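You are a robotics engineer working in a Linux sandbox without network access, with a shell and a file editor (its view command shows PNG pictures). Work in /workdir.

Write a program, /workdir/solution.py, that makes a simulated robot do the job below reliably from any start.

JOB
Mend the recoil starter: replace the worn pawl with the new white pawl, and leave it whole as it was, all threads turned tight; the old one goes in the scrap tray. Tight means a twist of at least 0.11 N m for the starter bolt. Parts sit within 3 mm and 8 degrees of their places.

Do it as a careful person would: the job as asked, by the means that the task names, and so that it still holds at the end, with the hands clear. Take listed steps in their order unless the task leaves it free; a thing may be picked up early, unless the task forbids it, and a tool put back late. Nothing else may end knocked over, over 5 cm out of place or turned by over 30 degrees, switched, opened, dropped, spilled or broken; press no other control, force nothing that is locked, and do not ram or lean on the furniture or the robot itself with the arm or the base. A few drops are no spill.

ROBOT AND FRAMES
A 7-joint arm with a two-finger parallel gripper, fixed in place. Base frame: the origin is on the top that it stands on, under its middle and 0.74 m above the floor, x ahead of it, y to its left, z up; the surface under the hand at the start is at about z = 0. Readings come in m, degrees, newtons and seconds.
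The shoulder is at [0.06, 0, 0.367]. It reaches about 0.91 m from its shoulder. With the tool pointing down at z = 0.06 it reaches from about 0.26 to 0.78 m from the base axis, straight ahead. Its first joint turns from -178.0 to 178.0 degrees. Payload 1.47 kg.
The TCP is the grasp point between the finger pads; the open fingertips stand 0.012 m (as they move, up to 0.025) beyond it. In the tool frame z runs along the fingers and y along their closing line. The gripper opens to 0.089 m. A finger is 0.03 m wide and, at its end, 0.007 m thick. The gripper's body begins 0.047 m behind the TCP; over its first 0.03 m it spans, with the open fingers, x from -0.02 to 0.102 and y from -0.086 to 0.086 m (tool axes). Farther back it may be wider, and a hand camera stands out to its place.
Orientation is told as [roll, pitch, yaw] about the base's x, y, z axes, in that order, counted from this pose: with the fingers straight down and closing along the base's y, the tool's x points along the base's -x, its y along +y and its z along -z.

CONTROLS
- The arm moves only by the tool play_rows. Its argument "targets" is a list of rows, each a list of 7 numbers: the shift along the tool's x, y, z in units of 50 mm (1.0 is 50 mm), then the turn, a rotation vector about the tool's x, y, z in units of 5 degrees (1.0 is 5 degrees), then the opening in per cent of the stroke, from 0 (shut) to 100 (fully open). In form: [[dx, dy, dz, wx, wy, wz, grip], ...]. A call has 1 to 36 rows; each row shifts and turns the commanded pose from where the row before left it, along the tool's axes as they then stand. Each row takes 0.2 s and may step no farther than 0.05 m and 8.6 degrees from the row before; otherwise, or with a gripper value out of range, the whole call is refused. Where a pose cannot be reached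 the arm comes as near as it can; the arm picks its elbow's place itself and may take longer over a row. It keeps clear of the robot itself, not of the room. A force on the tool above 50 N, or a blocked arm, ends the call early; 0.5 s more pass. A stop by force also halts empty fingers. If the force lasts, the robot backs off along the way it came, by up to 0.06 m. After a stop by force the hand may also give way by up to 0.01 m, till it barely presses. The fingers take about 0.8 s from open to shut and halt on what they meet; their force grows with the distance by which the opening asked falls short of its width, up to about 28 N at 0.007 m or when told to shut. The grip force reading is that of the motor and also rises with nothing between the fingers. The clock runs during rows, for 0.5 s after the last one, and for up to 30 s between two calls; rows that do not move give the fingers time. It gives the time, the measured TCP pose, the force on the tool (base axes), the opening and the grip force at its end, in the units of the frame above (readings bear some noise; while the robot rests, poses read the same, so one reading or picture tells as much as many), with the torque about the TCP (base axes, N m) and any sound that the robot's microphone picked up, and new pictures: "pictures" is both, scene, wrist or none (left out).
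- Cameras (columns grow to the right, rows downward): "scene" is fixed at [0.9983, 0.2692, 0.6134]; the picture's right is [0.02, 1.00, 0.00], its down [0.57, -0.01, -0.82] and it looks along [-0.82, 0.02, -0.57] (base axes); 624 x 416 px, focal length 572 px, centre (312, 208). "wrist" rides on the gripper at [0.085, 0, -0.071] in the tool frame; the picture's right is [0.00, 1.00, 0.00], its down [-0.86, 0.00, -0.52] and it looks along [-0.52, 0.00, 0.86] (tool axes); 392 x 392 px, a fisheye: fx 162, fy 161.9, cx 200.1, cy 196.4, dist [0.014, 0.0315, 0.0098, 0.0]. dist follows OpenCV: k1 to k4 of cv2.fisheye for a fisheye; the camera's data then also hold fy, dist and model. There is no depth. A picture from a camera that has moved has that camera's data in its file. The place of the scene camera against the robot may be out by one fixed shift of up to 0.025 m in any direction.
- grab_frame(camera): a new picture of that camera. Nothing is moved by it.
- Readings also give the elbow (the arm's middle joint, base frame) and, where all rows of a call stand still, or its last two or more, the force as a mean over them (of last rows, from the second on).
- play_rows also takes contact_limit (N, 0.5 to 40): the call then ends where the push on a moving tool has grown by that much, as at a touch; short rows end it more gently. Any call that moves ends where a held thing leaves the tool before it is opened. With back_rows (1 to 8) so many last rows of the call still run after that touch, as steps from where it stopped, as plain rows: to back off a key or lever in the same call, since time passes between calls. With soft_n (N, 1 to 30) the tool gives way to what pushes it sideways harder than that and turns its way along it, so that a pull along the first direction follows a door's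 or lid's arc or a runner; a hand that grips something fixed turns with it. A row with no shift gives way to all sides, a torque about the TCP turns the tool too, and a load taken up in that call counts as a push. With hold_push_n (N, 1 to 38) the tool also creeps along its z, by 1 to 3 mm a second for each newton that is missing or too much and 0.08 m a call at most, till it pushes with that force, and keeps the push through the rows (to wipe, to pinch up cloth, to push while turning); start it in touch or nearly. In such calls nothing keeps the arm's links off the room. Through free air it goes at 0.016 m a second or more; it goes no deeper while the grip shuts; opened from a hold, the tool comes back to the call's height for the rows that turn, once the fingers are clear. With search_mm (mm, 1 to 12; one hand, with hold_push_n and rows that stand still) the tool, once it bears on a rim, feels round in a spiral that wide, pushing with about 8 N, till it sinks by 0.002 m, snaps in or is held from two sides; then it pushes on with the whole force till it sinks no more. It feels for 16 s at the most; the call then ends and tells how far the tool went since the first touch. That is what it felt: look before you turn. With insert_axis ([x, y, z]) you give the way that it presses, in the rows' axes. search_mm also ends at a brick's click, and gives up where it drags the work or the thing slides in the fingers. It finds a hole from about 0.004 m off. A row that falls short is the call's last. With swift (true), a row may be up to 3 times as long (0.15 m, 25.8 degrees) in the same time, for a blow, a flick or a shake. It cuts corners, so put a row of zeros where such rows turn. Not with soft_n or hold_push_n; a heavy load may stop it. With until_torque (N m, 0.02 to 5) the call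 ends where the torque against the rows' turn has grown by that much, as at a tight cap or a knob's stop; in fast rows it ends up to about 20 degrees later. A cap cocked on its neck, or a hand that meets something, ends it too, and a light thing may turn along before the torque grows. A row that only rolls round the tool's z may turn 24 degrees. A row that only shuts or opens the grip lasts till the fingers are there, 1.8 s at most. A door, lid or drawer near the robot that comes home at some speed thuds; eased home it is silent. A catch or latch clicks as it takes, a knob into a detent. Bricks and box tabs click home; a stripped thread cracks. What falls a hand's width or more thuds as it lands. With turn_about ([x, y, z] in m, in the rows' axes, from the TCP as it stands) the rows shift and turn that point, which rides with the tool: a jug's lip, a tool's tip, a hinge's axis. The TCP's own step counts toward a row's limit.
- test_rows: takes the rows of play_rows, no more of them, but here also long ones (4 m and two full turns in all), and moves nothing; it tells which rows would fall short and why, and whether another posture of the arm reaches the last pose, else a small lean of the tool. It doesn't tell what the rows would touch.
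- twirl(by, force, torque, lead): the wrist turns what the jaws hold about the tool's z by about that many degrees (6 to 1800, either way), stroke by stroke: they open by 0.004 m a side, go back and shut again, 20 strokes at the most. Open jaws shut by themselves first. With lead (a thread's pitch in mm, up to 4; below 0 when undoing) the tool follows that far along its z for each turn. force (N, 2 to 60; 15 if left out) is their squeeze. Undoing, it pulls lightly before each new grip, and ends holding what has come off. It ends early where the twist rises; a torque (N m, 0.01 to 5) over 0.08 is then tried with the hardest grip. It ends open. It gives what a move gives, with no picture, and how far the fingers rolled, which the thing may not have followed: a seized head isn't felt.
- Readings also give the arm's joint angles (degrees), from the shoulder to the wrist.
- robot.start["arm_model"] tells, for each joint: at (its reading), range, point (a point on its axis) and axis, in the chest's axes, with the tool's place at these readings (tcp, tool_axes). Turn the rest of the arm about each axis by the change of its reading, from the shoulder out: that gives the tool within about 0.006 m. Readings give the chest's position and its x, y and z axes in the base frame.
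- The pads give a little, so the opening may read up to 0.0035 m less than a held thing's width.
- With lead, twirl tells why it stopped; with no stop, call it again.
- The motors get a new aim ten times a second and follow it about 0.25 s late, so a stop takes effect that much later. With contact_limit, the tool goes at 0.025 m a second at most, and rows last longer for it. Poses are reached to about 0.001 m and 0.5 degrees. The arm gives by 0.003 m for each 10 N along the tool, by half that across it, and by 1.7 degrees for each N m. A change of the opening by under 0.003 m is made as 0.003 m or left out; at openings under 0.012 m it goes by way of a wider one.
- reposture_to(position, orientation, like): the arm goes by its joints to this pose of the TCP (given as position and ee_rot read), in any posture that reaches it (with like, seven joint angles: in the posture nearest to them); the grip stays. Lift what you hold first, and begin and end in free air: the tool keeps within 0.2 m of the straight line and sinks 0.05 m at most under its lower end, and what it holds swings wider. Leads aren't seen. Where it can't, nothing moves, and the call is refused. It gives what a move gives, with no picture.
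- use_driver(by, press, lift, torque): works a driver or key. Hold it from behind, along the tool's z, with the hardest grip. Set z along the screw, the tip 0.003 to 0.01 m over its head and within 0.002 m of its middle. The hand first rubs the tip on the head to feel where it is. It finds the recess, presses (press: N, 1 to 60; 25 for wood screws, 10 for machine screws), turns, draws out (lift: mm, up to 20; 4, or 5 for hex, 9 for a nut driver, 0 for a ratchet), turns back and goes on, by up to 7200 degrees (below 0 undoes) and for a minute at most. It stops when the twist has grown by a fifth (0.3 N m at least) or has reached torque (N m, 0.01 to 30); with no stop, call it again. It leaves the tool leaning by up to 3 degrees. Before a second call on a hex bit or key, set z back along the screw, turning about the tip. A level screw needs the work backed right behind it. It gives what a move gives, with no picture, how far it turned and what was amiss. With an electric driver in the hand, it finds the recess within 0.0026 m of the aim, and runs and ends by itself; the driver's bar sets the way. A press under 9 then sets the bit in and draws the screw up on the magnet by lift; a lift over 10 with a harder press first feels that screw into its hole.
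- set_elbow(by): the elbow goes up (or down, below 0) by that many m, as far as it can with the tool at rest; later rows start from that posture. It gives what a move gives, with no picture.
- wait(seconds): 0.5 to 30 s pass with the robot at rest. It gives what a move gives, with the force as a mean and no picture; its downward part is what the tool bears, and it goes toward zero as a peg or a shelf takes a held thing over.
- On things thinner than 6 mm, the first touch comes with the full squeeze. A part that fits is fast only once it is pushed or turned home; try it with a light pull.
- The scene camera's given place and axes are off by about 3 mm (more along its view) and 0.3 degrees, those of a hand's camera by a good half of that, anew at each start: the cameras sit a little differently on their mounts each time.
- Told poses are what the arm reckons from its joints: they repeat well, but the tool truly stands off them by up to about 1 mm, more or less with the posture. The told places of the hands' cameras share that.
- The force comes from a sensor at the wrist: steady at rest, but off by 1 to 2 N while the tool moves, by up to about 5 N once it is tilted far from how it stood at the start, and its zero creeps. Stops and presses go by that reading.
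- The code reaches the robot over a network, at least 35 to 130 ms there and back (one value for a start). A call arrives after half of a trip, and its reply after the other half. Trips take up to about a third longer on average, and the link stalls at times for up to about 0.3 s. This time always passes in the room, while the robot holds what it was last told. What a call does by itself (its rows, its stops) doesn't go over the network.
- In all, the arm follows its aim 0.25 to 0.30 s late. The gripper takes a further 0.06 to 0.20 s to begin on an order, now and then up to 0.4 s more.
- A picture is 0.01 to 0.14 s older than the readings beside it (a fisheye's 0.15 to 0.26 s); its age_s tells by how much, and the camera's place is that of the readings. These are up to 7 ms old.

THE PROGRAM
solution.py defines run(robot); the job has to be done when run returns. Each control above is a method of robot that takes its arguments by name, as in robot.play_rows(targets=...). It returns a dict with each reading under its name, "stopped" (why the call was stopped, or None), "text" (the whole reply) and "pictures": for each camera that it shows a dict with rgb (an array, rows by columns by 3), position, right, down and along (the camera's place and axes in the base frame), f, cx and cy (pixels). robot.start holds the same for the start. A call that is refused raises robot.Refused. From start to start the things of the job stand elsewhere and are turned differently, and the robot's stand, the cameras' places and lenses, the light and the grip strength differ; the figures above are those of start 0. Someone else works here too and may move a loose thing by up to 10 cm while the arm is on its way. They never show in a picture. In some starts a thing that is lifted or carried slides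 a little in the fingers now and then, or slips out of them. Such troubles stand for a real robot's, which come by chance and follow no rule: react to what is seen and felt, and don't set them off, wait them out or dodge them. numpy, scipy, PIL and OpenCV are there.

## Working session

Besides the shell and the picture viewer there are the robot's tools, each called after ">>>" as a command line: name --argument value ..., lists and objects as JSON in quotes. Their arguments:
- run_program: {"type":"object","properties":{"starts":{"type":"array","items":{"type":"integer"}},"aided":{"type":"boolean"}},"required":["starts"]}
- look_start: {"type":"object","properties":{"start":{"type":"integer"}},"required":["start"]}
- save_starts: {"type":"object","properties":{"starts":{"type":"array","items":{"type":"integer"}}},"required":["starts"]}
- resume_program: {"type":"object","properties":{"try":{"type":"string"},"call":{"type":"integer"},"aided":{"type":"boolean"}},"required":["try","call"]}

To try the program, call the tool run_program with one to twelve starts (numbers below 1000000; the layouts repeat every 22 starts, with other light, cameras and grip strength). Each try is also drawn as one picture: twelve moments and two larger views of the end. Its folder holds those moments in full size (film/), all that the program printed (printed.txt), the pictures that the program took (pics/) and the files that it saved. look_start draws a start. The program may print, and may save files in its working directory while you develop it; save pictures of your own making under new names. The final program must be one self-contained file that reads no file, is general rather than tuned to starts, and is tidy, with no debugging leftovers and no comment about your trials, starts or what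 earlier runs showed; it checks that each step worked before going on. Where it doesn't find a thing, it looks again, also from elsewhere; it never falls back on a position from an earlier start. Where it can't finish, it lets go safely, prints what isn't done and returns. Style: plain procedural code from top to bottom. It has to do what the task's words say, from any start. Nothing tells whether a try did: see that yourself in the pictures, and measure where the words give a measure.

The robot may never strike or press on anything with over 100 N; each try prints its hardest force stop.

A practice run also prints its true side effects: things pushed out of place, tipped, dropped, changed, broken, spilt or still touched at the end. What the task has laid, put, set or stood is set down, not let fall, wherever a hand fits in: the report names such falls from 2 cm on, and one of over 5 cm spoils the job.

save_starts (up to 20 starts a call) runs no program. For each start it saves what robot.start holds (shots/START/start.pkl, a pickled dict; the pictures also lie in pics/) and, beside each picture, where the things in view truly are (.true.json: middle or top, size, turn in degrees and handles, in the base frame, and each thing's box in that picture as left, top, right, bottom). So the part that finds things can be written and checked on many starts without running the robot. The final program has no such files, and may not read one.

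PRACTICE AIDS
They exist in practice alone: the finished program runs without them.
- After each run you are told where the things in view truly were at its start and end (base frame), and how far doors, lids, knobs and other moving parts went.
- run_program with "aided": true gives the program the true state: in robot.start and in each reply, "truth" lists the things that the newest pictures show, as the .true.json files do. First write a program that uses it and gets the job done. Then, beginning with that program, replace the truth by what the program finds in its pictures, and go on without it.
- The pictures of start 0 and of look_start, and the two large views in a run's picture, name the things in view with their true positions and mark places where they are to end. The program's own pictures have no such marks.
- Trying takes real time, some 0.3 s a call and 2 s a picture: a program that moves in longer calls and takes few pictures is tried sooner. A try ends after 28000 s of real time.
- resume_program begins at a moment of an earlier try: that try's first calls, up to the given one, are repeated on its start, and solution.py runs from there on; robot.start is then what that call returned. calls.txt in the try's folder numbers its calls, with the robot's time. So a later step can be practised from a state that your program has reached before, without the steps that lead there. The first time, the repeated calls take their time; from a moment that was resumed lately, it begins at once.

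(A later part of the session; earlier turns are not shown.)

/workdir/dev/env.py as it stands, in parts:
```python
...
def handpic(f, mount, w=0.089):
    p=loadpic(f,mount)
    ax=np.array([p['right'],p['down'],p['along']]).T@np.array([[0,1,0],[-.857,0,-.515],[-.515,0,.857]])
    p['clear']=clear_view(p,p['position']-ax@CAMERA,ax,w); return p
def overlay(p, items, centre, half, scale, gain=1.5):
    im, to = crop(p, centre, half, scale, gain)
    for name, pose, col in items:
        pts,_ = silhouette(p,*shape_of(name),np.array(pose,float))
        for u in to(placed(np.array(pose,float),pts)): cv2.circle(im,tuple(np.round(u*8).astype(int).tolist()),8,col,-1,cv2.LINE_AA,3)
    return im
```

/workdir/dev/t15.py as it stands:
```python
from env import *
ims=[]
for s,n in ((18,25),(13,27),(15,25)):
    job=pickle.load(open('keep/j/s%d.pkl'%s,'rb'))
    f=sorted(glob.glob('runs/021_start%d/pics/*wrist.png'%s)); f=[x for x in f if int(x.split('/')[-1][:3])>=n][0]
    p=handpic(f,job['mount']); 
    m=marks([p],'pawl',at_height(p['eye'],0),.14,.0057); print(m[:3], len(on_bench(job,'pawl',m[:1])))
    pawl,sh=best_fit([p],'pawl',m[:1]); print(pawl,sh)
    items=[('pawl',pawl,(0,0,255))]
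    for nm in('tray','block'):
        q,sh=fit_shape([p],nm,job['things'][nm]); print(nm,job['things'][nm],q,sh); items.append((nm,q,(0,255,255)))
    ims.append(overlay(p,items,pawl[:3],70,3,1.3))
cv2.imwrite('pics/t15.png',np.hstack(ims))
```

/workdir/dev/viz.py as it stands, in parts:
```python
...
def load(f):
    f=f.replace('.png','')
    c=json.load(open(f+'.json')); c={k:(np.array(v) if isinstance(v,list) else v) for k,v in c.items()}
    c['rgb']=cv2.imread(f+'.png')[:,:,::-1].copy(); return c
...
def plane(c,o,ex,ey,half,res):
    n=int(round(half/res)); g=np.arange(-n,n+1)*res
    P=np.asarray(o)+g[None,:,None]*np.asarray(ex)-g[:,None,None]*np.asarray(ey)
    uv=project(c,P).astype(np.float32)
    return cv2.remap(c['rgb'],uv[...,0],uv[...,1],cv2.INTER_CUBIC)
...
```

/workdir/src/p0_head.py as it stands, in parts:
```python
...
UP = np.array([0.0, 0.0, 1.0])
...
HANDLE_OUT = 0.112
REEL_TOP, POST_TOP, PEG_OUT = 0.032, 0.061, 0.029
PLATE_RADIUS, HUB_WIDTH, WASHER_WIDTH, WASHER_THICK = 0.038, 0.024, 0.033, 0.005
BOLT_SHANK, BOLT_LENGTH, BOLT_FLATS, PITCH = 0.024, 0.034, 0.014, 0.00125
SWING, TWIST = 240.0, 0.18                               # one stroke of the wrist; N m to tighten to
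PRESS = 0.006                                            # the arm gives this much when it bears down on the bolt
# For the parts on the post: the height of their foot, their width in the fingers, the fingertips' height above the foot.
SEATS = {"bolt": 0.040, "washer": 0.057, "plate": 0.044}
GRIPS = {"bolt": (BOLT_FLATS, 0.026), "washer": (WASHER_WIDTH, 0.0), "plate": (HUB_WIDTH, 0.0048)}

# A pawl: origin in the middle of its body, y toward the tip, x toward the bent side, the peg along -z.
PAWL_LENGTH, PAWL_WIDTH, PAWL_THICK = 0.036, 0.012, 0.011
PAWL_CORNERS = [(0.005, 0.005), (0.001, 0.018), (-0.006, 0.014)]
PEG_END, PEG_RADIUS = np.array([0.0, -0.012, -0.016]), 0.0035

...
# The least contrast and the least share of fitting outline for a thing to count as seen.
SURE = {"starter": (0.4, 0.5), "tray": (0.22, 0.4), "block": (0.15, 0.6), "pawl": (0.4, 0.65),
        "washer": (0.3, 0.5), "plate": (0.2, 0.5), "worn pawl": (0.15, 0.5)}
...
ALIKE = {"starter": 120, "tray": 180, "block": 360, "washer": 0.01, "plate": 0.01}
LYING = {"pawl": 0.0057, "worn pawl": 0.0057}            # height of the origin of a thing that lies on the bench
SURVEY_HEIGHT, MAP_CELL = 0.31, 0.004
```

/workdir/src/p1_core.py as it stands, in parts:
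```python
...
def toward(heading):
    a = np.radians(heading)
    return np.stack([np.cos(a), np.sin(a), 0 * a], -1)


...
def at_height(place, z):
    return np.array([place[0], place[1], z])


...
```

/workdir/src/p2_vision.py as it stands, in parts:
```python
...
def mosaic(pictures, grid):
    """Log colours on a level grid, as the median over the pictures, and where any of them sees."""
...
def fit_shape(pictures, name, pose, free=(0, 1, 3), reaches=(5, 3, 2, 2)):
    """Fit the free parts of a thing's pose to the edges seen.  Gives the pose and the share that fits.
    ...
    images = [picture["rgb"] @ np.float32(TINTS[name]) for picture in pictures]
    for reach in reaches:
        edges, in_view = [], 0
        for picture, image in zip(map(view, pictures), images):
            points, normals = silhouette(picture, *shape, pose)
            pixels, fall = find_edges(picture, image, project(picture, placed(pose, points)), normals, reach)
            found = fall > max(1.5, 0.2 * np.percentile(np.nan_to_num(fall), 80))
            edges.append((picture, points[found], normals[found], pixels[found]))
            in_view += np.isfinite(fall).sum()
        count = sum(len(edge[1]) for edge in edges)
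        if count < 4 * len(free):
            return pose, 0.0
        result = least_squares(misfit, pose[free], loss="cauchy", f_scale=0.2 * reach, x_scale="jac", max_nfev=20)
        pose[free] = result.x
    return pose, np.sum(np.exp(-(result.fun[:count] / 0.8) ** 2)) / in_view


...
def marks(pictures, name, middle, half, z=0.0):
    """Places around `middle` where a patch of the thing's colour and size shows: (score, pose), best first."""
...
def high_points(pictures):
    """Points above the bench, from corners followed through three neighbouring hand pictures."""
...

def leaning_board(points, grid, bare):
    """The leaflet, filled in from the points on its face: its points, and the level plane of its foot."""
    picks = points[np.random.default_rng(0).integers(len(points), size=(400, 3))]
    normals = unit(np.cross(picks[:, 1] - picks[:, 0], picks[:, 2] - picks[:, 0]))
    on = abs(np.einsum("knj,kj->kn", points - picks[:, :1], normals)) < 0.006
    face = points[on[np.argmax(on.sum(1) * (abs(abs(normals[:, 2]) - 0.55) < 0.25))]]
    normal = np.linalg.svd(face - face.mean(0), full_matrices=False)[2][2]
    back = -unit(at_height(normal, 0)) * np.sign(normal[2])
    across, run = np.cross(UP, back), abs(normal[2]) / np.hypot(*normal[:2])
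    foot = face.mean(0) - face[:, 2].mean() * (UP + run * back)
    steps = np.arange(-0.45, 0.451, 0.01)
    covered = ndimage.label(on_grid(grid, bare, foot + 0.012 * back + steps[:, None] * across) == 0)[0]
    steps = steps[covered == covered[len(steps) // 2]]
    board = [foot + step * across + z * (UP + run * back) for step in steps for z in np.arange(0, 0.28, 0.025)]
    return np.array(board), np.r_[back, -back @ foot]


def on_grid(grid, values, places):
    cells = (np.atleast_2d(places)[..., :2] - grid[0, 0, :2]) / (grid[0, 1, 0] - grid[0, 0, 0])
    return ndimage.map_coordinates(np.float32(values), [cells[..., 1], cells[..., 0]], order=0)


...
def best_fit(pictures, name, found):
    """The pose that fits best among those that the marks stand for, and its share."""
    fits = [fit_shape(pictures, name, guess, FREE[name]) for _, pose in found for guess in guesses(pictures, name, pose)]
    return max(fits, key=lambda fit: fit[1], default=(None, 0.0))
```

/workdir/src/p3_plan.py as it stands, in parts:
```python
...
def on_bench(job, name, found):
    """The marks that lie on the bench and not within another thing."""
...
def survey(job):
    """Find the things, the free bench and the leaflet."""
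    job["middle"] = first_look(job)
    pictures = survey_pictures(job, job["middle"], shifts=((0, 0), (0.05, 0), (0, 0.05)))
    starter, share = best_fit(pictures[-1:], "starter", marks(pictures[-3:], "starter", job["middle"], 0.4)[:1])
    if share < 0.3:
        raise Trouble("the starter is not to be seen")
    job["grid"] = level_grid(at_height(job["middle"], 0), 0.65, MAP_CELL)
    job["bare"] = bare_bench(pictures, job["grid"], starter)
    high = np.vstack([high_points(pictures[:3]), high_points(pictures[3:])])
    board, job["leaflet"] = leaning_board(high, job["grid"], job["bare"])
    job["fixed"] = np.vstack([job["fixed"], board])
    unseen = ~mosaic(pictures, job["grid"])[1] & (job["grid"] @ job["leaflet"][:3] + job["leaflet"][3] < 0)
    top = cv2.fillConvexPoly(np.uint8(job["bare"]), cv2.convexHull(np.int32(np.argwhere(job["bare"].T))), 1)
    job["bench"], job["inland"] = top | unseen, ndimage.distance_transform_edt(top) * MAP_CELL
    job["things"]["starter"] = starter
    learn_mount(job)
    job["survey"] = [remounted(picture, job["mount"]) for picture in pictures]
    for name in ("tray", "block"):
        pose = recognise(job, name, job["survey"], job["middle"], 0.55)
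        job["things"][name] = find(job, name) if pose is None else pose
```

View /workdir/pics/t15.png

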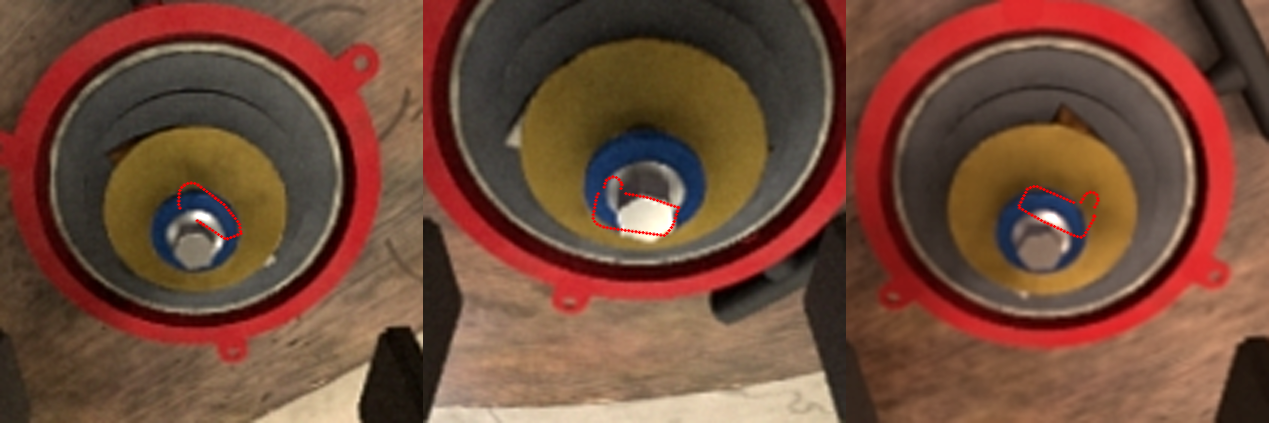

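```bash
cd /workdir && python3 - <<'E'
s=open('dev/t15.py').read()
s=s.replace("f=[x for x in f if int(x.split('/')[-1][:3])>=n][0]","n=int(sorted(glob.glob('runs/021_start%d/pics/*scene.png'%s))[2].split('/')[-1][:3]); f=[x for x in f if int(x.split('/')[-1][:3])>=n][0]").replace("print(m[:3],","print(m[0],")
open('dev/t15.py','w').write(s)
E
python3 dev/t15.py
```

```text
(np.float64(0.42942559719085693), array([  0.5733,   0.277 ,   0.0057, 105.    ,   0.    ])) 1
[  0.5726   0.2776   0.0057 292.3388 180.    ] 0.9001304910184602
tray [ 0.5865  0.3407  0.     14.3996  0.    ] [ 0.5861  0.3414  0.     14.7293  0.    ] 0.5697299161736356
block [ 0.592   0.1979  0.     14.2431  0.    ] [ 0.5922  0.1975  0.     14.7029  0.    ] 0.6642152604856693
(np.float64(0.7118211984634399), array([ 0.1998,  0.0937,  0.0057, 15.    ,  0.    ])) 1
[  0.2001   0.0922   0.0057 199.5715 180.    ] 0.8685488207553127
tray [  0.2314  -0.1364   0.     163.1374   0.    ] [  0.2363  -0.1348   0.     166.5133   0.    ] 0.43378333096505084
block [  0.2559   0.0672   0.     124.3444   0.    ] [  0.2566   0.0667   0.     124.3012   0.    ] 0.9240890805854522
(np.float64(0.6815054416656494), array([ 0.4919, -0.0855,  0.0057, 15.    ,  0.    ])) 1
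[ 0.4921 -0.0867  0.0057  9.8411 90.    ] 0.6702844173549181
tray [ 0.6658  0.1323  0.     -4.5643  0.    ] [ 0.6658  0.1323  0.     -4.5643  0.    ] 0.0
block [  0.5331  -0.0573   0.     347.0077   0.    ] [  0.5313  -0.0569   0.     347.1893   0.    ] 0.9037190096548274
```

View /workdir/pics/t15.png

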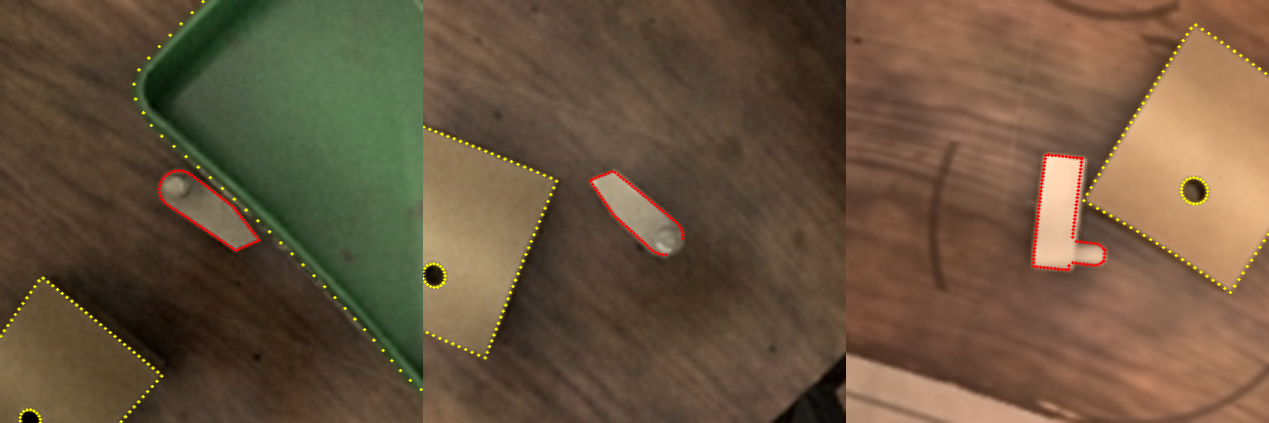

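```bash
cd /workdir && for s in 19 9 15 2; do echo == $s; grep -B5 "passed its limit" runs/021_start$s/log.txt | grep -v "^    T" | sed 's/  */ /g; s/the force on the tool passed its limit/LIMIT/; s/ q \[/ [/' | cut -c1-200 | tail -9; done
```

```text
== 19
 #94 play 201.1 [0.2462, -0.1099, 0.103] [99.1 0. ] err [ 0.2 -0.1 -1.8] F [0.6, -0.3, -5.7] M 0.0 w 0.0139 [-1, -15, -43, 178, -38, 17, -106] 
 #95 play 201.9 [0.246, -0.1097, 0.1007] [99.1 0. ] err [ 0.1 0. -2.1] F [0.8, -0.3, -5.8] M -0.01 w 0.0139 [-1, -14, -44, 178, -38, 16, -106] 
 #96 set_opening 203.6 [0.2464, -0.1101, 0.1009] [99.1 0. ] err [ 0.5 -0.4 -1.9] F [0.5, -0.2, 0.6] M -0.01 w 0.0279 [0, -14, -44, 178, -38, 16, -106] 
 #97 spin[24] 206.5 [0.2462, -0.11, 0.0974] [-140.9 -0. ] err [ 0.3 -0.3 -1.5] F [0.5, -0.8, 0.5] M -0.02 w 0.0279 [-36, -11, 9, 179, 9, 12, 105] 
 #98 set_opening 207.7 [0.2458, -0.11, 0.0974] [-140.9 -0. ] err [-0.1 -0.3 -1.5] F [-1.3, 1.2, 3.4] M 0.0 w 0.0139 [-36, -11, 8, 179, 9, 12, 105] 
 #99 spin[0.006] 209.5 [0.2477, -0.1109, 0.0976] [-114.3 -0. ] err [0. 0. 0.] F [0.1, -0.1, 3.5] M -0.01 w 0.0139 [-34, -10, 4, 179, 3, 11, 82] stopped in row 6: LIMIT at 118 N (the
== 9
 #248 set_opening 502.5 [0.0291, -0.2342, 0.0987] [22.4 -0. ] err [0.4 0.2 5.2] F [-0.4, 0.7, 0.9] M 0.01 w 0.0141 [-58, -10, -51, 174, -33, 15, -98] 
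 #249 spin[0.006, 12, 0.06] 511.1 [0.0286, -0.2354, 0.0995] [142.4 -0. ] err [-0.1 -1. 6.9] F [-0.4, 0.2, -0.3] M 0.01 w 0.0141 [-88, -8, -12, 175, -7, 12, 125] 
 #250 set_opening 513.1 [0.029, -0.2348, 0.0988] [142.4 -0. ] err [ 0.3 -0.4 6.2] F [-0.5, -0.2, -0.1] M 0.01 w 0.0279 [-88, -8, -12, 175, -7, 12, 125] 
 #251 spin[24] 515.7 [0.029, -0.2345, 0.0987] [22.4 -0. ] err [ 0.3 -0.1 6.1] F [-0.3, -0.2, -0.2] M 0.01 w 0.0279 [-52, -11, -57, 174, -38, 15, -95] 
 #252 set_opening 517.0 [0.0289, -0.2346, 0.0987] [22.4 -0. ] err [ 0.2 -0.2 6.1] F [0.1, 0.7, 1.5] M 0.03 w 0.0141 [-52, -11, -58, 174, -36, 15, -96] 
 #253 spin[0.006, 12, 0.06] 518.3 [0.0284, -0.238, 0.1003] [22.4 0. ] err [0. 0. 0.] F [1.3, -1.6, 3.7] M 0.02 w 0.0 [-51, -11, -58, 173, -35, 16, -97] stopped in row 4: LIMIT at 86 N (the 
 #254 play 519.6 [0.0284, -0.2373, 0.1003] [22.4 0. ] err [0. 0.6 1.8] F [1.1, 0.9, 5.2] M -0.01 w 0.0 [-50, -11, -59, 173, -35, 17, -97] stopped in row 3: LIMIT at 62 N (the 
== 15
 #73 play 175.1 [0.4927, 0.4915, 0.3117] [-57.7 -11.1] err [-0.2 -0.7 1.5] F [-1.8, -1.4, 0.7] M -0.11 w 0.0889 [50, 35, -8, 73, 16, 69, 97] stopped in row 11: LIMIT at 67 N (the
TROUBLE the arm was stopped on its way: stopped in row 11: LIMIT at 67 N (the readings are from after the stop); the commanded pose is now the measured one
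--
 #131 play 304.3 [0.326, 0.0872, 0.105] [152.9 0. ] err [-0.3 -0.6 -1.9] F [-0.8, 0.7, -6.0] M 0.0 w 0.014 [-121, 3, 137, 167, -8, 16, -129] 
 #132 play 305.1 [0.3261, 0.0881, 0.1028] [152.9 0. ] err [-0.2 0.2 -2. ] F [-1.1, 0.6, -5.9] M 0.0 w 0.014 [-121, 2, 137, 167, -6, 16, -130] 
 #133 set_opening 307.6 [0.3249, 0.0869, 0.1019] [152.9 0. ] err [-1.4 -1. -2.9] F [-0.6, 0.6, 0.5] M 0.0 w 0.0281 [-120, 2, 137, 167, -6, 15, -130] 
 #134 spin[24] 310.2 [0.3257, 0.0872, 0.0963] [-87.1 -0. ] err [-0.6 -0.7 -2. ] F [-0.7, 0.3, 0.5] M 0.0 w 0.0281 [-106, 0, 124, 167, 0, 14, 105] 
 #135 set_opening 311.4 [0.3255, 0.0874, 0.0962] [-87.1 -0. ] err [-0.8 -0.5 -2.1] F [-1.8, 0.7, 0.5] M 0.0 w 0.014 [-106, 0, 124, 167, 1, 14, 105] 
 #136 spin[0.006] 312.7 [0.3295, 0.0887, 0.096] [-87.1 -0. ] err [0. 0. 0.] F [-2.8, -0.6, 5.3] M 0.02 w 0.014 [-104, -2, 124, 166, 6, 14, 101] stopped in row 4: LIMIT at 59 N (the 
== 2
 #95 play 215.4 [0.2971, 0.1568, 0.1043] [142.7 0. ] err [-0.2 0.2 -1.8] F [0.1, 0.5, -6.4] M 0.0 w 0.0141 [-67, 44, 85, 160, -74, 46, -59] 
 #96 play 216.2 [0.2979, 0.1575, 0.1025] [142.7 0. ] err [ 0.5 0.7 -1.7] F [-0.1, 0.2, -6.2] M 0.0 w 0.0141 [-66, 44, 84, 160, -75, 45, -58] 
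 #97 set_opening 218.7 [0.2979, 0.1572, 0.1006] [142.7 0. ] err [ 0.5 0.4 -3.6] F [-0.1, 0.2, -0.2] M 0.0 w 0.0279 [-66, 44, 83, 159, -75, 45, -58] 
 #98 spin[24] 221.3 [0.2969, 0.157, 0.0963] [-97.3 -0. ] err [-0.5 0.2 -2.3] F [0.2, 0.3, 0.0] M 0.0 w 0.0279 [-48, 4, 77, 166, -16, 14, 142] 
 #99 set_opening 222.5 [0.2968, 0.157, 0.0963] [-97.3 -0. ] err [-0.6 0.2 -2.3] F [-0.1, 0.5, 0.1] M -0.01 w 0.0141 [-48, 4, 77, 166, -16, 14, 142] 
 #100 spin[0.006] 223.7 [0.2991, 0.1588, 0.0959] [-97.4 -0. ] err [0. 0. 0.] F [-1.6, -0.1, 4.9] M -0.02 w 0.0141 [-42, 5, 70, 165, -20, 15, 145] stopped in row 3: LIMIT at 61 N (the 
```

```bash
cd /workdir && ./lg 021_start15 "SAVED survey" "SAVED ready" 130 | grep -v "set_opening\|play\|T \(recoil\|guide\|brake\|worn\|starter\|stab\)" | head -60; cat runs/021_start1/printed.txt
```

```text
SAVED survey call 23
#23 choose_station
 = choose_station ([0.664 0.024 0. ], 92.2755)
#23 find pawl None
#26 recognise pawl . [ 0.498 -0.108 0.0057 15. 0. ] 0.1400
 = recognise [ 0.4921 -0.0867 0.0057 9.8411 90. ]
#28 recognise pawl . [ 0.4921 -0.0867 0.0057 9.8411 90. ] 0.1400
#30 recognise pawl . [0.48 0.362 0.0057 0. 0. ] 0.1400
#42 recognise pawl . [ 0.446 0.286 0.0057 90. 0. ] 0.1400
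TROUBLE the pawl is not to be seen
 T white pawl [0.498, -0.085, 0.006] 100.0 90 [0.0, 0.012]
#49 find pawl 9.8411
#51 recognise pawl . [ 0.4921 -0.0867 0.0057 9.8411 90. ] 0.1400
#58 recognise pawl . [ 0.446 0.286 0.0057 90. 0. ] 0.1400
#60 recognise pawl . [0.304 0.416 0.0057 0. 0. ] 0.1400
#67 recognise pawl . [0.48 0.368 0.0057 0. 0. ] 0.1400
TROUBLE the arm was stopped on its way: stopped in row 11: the force on the tool passed its limit at 67 N (the readings are from a
 T white pawl [0.498, -0.085, 0.006] 100.0 90 [0.0, 0.012]
#75 find pawl 9.8411
#78 recognise pawl . [ 0.4921 -0.0867 0.0057 9.8411 90. ] 0.1400
 = recognise [ 0.4928 -0.0857 0.0057 9.6057 90. ]
 = find [ 0.4928 -0.0857 0.0057 9.6057 90. ]
#80 take_from_bench pawl [ 0.4928 -0.0857 0.0057 9.6057 90. ] [ 0.4819 -0.0876 0.0245 9.6057 0. ] 0.0360
#83 shut_on pawl [ 0.4928 -0.0857 0.0059 9.6057 90. ] 0.0360
#85 set_down [ 0.6645 0.0121 0.0255 92.2755 0. ]
#87 let_go
 = let_go [ 0.6631 0.0248 0.006 92.0057 90.4974]
#89 find pawl 92.0057
#91 recognise pawl . [ 0.6631 0.0248 0.006 92.0057 90.4974] 0.1400
 = recognise [ 0.6623 0.0244 0.0057 92.0693 90. ]
 = find [ 0.6623 0.0244 0.0057 92.0693 90. ]
SAVED ready call 91
DONE
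```

```bash
cd /workdir && mkdir -p keep/021 && for s in 1 2 3 5 6 7 9 10 13 15 18 19; do mkdir -p keep/021/$s; cp -r runs/021_start$s/pics runs/021_start$s/log.txt keep/021/$s/; done; du -sh keep/021
python3 - <<'E'
s=open('/workdir/src/p2_vision.py').read()
s=s.replace("""    return pose, np.sum(np.exp(-(result.fun[:count] / 0.8) ** 2)) / in_view""","""    glare = np.clip(np.median(result.fun[:count]), -0.7, 0.7)
    return pose, np.sum(np.exp(-((result.fun[:count] - glare) / 0.8) ** 2)) / in_view""")
open('/workdir/src/p2_vision.py','w').write(s)
E
cat > dev/t16.py <<'E'
from env import *
import re
T=[];F=[]
for s in [1,2,3,5,6,7,9,10,13,15,18,19]:
    job=pickle.load(open('keep/j/s%d.pkl'%s,'rb'))
    L=open('keep/021/%d/log.txt'%s).read()
    P=[np.array(x.split(),float) for x in re.findall(r'= find \[(.*?)\]',L)]; P=[p for p in P if abs(p[2]-.0057)<1e-4]
    for f in sorted(glob.glob('keep/021/%d/pics/*wrist.png'%s))[12:]:
        p=handpic(f,job['mount'],.048)
        if not .16<p['eye'][2]<.28: continue
        for m in on_bench(job,'pawl',marks([p],'pawl',at_height(p['eye'],0),.06,.0057))[:3]:
            if m[0]<.15: continue
            pose,sh=best_fit([p],'pawl',[m])
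            (T if min(np.linalg.norm(q[:2]-pose[:2]) for q in P)<.012 else F).append((s,round(float(m[0]),2),round(float(sh),2),int(pose[4])))
print('T',sorted(T,key=lambda t:t[2])[:25]); print('Tm',sorted(T,key=lambda t:t[1])[:10],len(T)); print('F',sorted(F,key=lambda t:-t[2])[:15])
E
python3 dev/t16.py
```

```text
96M	keep/021
T [(7, 0.7, 0.61, 180), (15, 0.64, 0.66, 90), (15, 0.71, 0.67, 90), (15, 0.62, 0.67, 90), (19, 0.72, 0.67, 90), (1, 0.63, 0.68, 90), (1, 0.74, 0.68, 90), (15, 0.71, 0.68, 90), (1, 0.78, 0.69, 90), (9, 0.69, 0.69, 90), (10, 0.84, 0.69, 90), (15, 0.74, 0.69, 90), (6, 0.79, 0.7, 90), (6, 0.74, 0.7, 90), (2, 0.76, 0.71, 90), (9, 0.67, 0.71, 90), (3, 0.76, 0.73, 90), (5, 0.73, 0.73, 90), (7, 0.71, 0.73, 180), (10, 0.77, 0.73, 90), (7, 0.71, 0.76, 180), (3, 0.76, 0.77, 90), (7, 0.69, 0.77, 180), (1, 0.7, 0.85, 180), (18, 0.49, 0.88, 180)]
Tm [(18, 0.47, 0.91, 180), (18, 0.49, 0.88, 180), (9, 0.59, 0.99, 180), (15, 0.62, 0.67, 90), (1, 0.63, 0.68, 90), (15, 0.64, 0.66, 90), (9, 0.66, 0.98, 180), (9, 0.67, 0.71, 90), (7, 0.69, 0.77, 180), (9, 0.69, 0.69, 90)] 48
F [(3, 0.52, 0.68, 180), (10, 0.24, 0.64, 90), (15, 0.4, 0.63, 180), (1, 0.33, 0.62, 90), (3, 0.52, 0.6, 270), (18, 0.67, 0.6, 180), (3, 0.25, 0.58, 180), (3, 0.42, 0.57, 90), (3, 0.42, 0.55, 180), (1, 0.45, 0.54, 270), (6, 0.44, 0.53, 180), (15, 0.8, 0.53, 180), (15, 0.64, 0.53, 180), (15, 0.51, 0.53, 180), (9, 0.38, 0.52, 180)]
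```

```bash
cd /workdir && cat > dev/t17.py <<'E'
exec(open('dev/t16.py').read().replace("(T if min","ims.append((overlay(p,[('pawl',pose,(0,0,255))],pose[:3],26,4,1.2),sh,min(np.linalg.norm(q[:2]-pose[:2]) for q in P)<.012,pose[4]))\n            (T if min").replace("T=[];","ims=[];T=[];").split("print('T'")[0])
t=[i[0] for i in sorted(ims,key=lambda i:i[1]) if i[2]][:6]; f=[i[0] for i in sorted(ims,key=lambda i:-i[1]) if not i[2]][:12]
cv2.imwrite('pics/t17.png',np.vstack([np.hstack(t),np.hstack(f[:6]),np.hstack(f[6:])]))
E
python3 dev/t17.py
```

```text
(no output)
```

View /workdir/pics/t17.png

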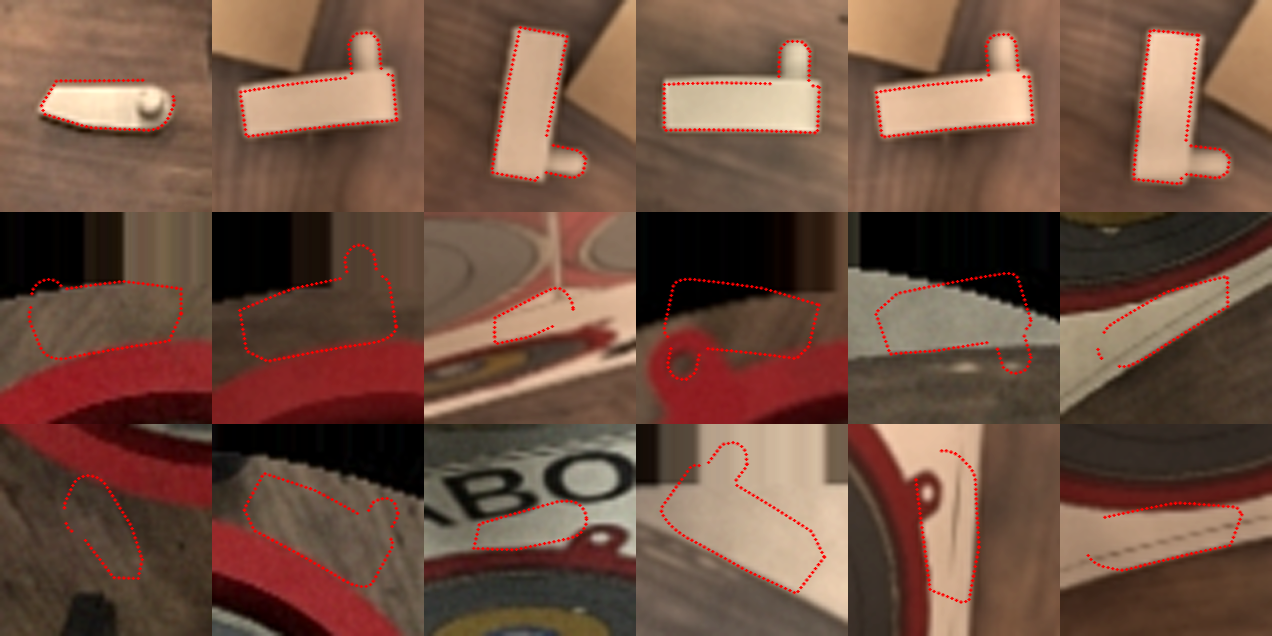

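```bash
cd /workdir && cat > dev/t18.py <<'E'
exec(open('dev/env.py').read())
import re
S=[]
for s in [1,2,3,5,6,9,10,15,19]:
    job=pickle.load(open('keep/j/s%d.pkl'%s,'rb'))
    L=open('keep/021/%d/log.txt'%s).read()
    P=[np.array(x.split(),float) for x in re.findall(r'= find \[(.*?)\]',L)]; P=[p for p in P if abs(p[2]-.0057)<1e-4]
    for f in sorted(glob.glob('keep/021/%d/pics/*wrist.png'%s))[12:]:
        p=handpic(f,job['mount'],.048)
        for q in P:
            if np.linalg.norm(q[:2]-p['eye'][:2])<.03 and p['eye'][2]<.2:
                pose,sh=fit_shape([p],'pawl',q)
                if sh>.6: S.append((p,pose)); break
print(len(S))
def ev():
    r=[(q[4],fit_shape([p],'pawl',q)[1]) for p,q in S]
    return [round(float(np.mean([s for k,s in r if k==roll])),3) for roll in (90,180)]
for th in (.011,.0115,.012):
  for pe in (-.0155,-.016,-.0165):
    PAWL_THICK=th; PEG_END[2]=pe; print(th,pe,ev())
E
python3 dev/t18.py; grep -h -A1 "shut_on pawl.* 90\. *\] 0.012" runs/021_*/log.txt | cut -c1-150 | head
```

```text
35
0.011 -0.0155 [0.701, 0.838]
0.011 -0.016 [0.69, 0.837]
0.011 -0.0165 [0.667, 0.837]
0.0115 -0.0155 [0.819, 0.842]
0.0115 -0.016 [0.785, 0.842]
0.0115 -0.0165 [0.749, 0.842]
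0.012 -0.0155 [0.906, 0.843]
0.012 -0.016 [0.878, 0.843]
0.012 -0.0165 [0.848, 0.843]
```

```bash
cd /workdir
python3 - <<'E'
import re
def sub(f,a,b):
    s=open(f).read(); assert s.count(a)==1,(f,a,s.count(a)); open(f,'w').write(s.replace(a,b))
H,C,V,P,A,J=['src/'+x for x in ('p0_head.py','p1_core.py','p2_vision.py','p3_plan.py','p4_hands.py','p5_job.py')]
sub(H,"REEL_TOP, POST_TOP, PEG_OUT = 0.032,","REEL_TOP, POST_TOP, PEG_OUT = 0.0314,")
sub(H,"0.036, 0.012, 0.011","0.036, 0.012, 0.012")
sub(H,"[0.0, -0.012, -0.016]","[0.0, -0.012, -0.0155]")
sub(H,'{"pawl": 0.0057, "worn pawl": 0.0057}  ','{"pawl": 0.006, "worn pawl": 0.006}    ')
sub(H,"""SWING, TWIST = 240.0, 0.18 ""","""SWING, TWIST = 180.0, 0.18 """)
sub(H,"""PRESS = 0.006                                            # the arm gives this much when it bears down on the bolt
""","""PRESS = 15.0                                             # N on the bolt that keep the starter from turning with it
THREAD = 0.0078                                          # how far the bolt rises before it is free
""")
sub(H,'"bolt": (BOLT_FLATS, 0.026)','"bolt": (BOLT_FLATS, 0.027)')
sub(H,'"pawl": (0.4, 0.65)','"pawl": (0.3, 0.62)')
sub(H,"SURVEY_HEIGHT, MAP_CELL = 0.31, 0.004\n\n","SURVEY_HEIGHT, MAP_CELL = 0.31, 0.004\nLEAFLET_LEAN = 30.0\n")
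sub(V,"in_view += np.isfinite(fall).sum()","in_view += np.where(np.isfinite(fall), 1, 0 if name in (\"starter\", \"tray\") else 0.5).sum()")
s=open(V).read()
a=s.index("def leaning_board"); b=s.index("def on_grid")
s=s[:a]+'''def on_plane(points, lean):
    """The plane leaning back by `lean` that holds the most points: the way it leans, and which points."""
    backs = toward(np.arange(0.0, 360.0))
    depths = (backs * np.cos(np.radians(lean)) - UP * np.sin(np.radians(lean))) @ points.T
    on = abs(depths[:, None] - depths[:, ::3, None]) < 0.007
    best = np.unravel_index(np.argmax(on.sum(-1)), on.shape[:2])
    return backs[best[0]], on[best]


def leaning_board(points, grid, bare):
    """The leaflet, filled in from the points on its face: its points, and the upright plane through its foot."""
    back, wall = on_plane(points, 0)
    if points[wall, 2].std() > 0.025:
        points = points[abs((points - points[wall].mean(0)) @ back) > 0.015]
    back, face = on_plane(points, LEAFLET_LEAN)
    across, slope = np.cross(UP, back), UP + np.tan(np.radians(LEAFLET_LEAN)) * back
    foot = points[face].mean(0) - points[face, 2].mean() * slope
    steps = np.arange(-0.45, 0.451, 0.01)
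    covered = ndimage.label(on_grid(grid, bare, foot + 0.015 * back + steps[:, None] * across) == 0)[0]
    steps = steps[covered == covered[len(steps) // 2]]
    board = [foot + step * across + z * slope for step in steps for z in np.arange(0, 0.28, 0.025)]
    return np.array(board), np.r_[back, -back @ foot]


'''+s[b:]
open(V,'w').write(s)
sub(P,'''    unseen = ~mosaic(pictures, job["grid"])[1] & (job["grid"] @ job["leaflet"][:3] + job["leaflet"][3] < 0)
    top = cv2.fillConvexPoly(np.uint8(job["bare"]), cv2.convexHull(np.int32(np.argwhere(job["bare"].T))), 1)
    job["bench"], job["inland"] = top | unseen, ndimage.distance_transform_edt(top) * MAP_CELL
''','''    top = cv2.fillConvexPoly(np.uint8(job["bare"]), cv2.convexHull(np.int32(np.argwhere(job["bare"].T))), 1) > 0
    in_front = job["grid"] @ job["leaflet"][:3] + job["leaflet"][3] < 0
    job["bench"] = (top | ~mosaic(pictures, job["grid"])[1]) & in_front | ndimage.binary_fill_holes(job["bare"])
    job["inland"] = ndimage.distance_transform_edt(top) * MAP_CELL
''')
E
cat > dev/t13.py <<'E'
from env import *
ims=[]
sets=[(s,pickle.load(open('keep/j/s%d.pkl'%s,'rb'))) for s in [1,2,3,5,6,7,9,10,13,15,18,19]]
for s,job in sets:
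    g=job['grid']; col,seen=mosaic(job['survey'],g); P=job['survey']
    t=time.time(); board,plane=leaning_board(np.vstack([high_points(P[:3]), high_points(P[3:])]),g,job['bare'])
    im=np.clip((np.exp(col)-8)*1.5,0,255).astype(np.uint8)[:,:,::-1].copy(); im[~seen]=0
    px=lambda P:tuple(np.round((np.asarray(P)[:2]-g[0,0,:2])/MAP_CELL).astype(int).tolist())
    for p in board: cv2.circle(im,px(p),0,(255,0,255),-1)
    print(s, np.round(np.degrees(np.arctan2(plane[1],plane[0]))), np.round(np.degrees(np.arctan2(*job['leaflet'][1::-1]))), len(board)//12, board.mean(0))
    im=im[::-1].copy(); cv2.putText(im,str(s),(3,14),0,.5,(0,255,255),1); ims.append(cv2.resize(im,None,fx=.7,fy=.7,interpolation=cv2.INTER_AREA))
cv2.imwrite('pics/t13.png',np.vstack([np.hstack(ims[i:i+6]) for i in (0,6)]))
E
python3 dev/t13.py
```

```text
1 -94.0 -95.0 56 [ 0.528  -0.0401  0.1375]
2 115.0 116.0 50 [0.2633 0.4317 0.1375]
3 -112.0 -110.0 58 [ 0.4513 -0.1387  0.1375]
5 128.0 125.0 46 [0.1326 0.5984 0.1375]
6 124.0 125.0 62 [-0.0622  0.4159  0.1375]
7 -140.0 121.0 29 [0.3018 0.3197 0.1375]
9 -5.0 -6.0 46 [ 0.3157 -0.3747  0.1375]
10 30.0 31.0 46 [ 0.5787 -0.0866  0.1375]
13 -177.0 -177.0 46 [ 0.0394 -0.4156  0.1375]
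15 89.0 90.0 48 [0.2945 0.3822 0.1375]
18 109.0 108.0 46 [0.2364 0.4815 0.1375]
19 35.0 34.0 46 [0.3984 0.0407 0.1375]
```

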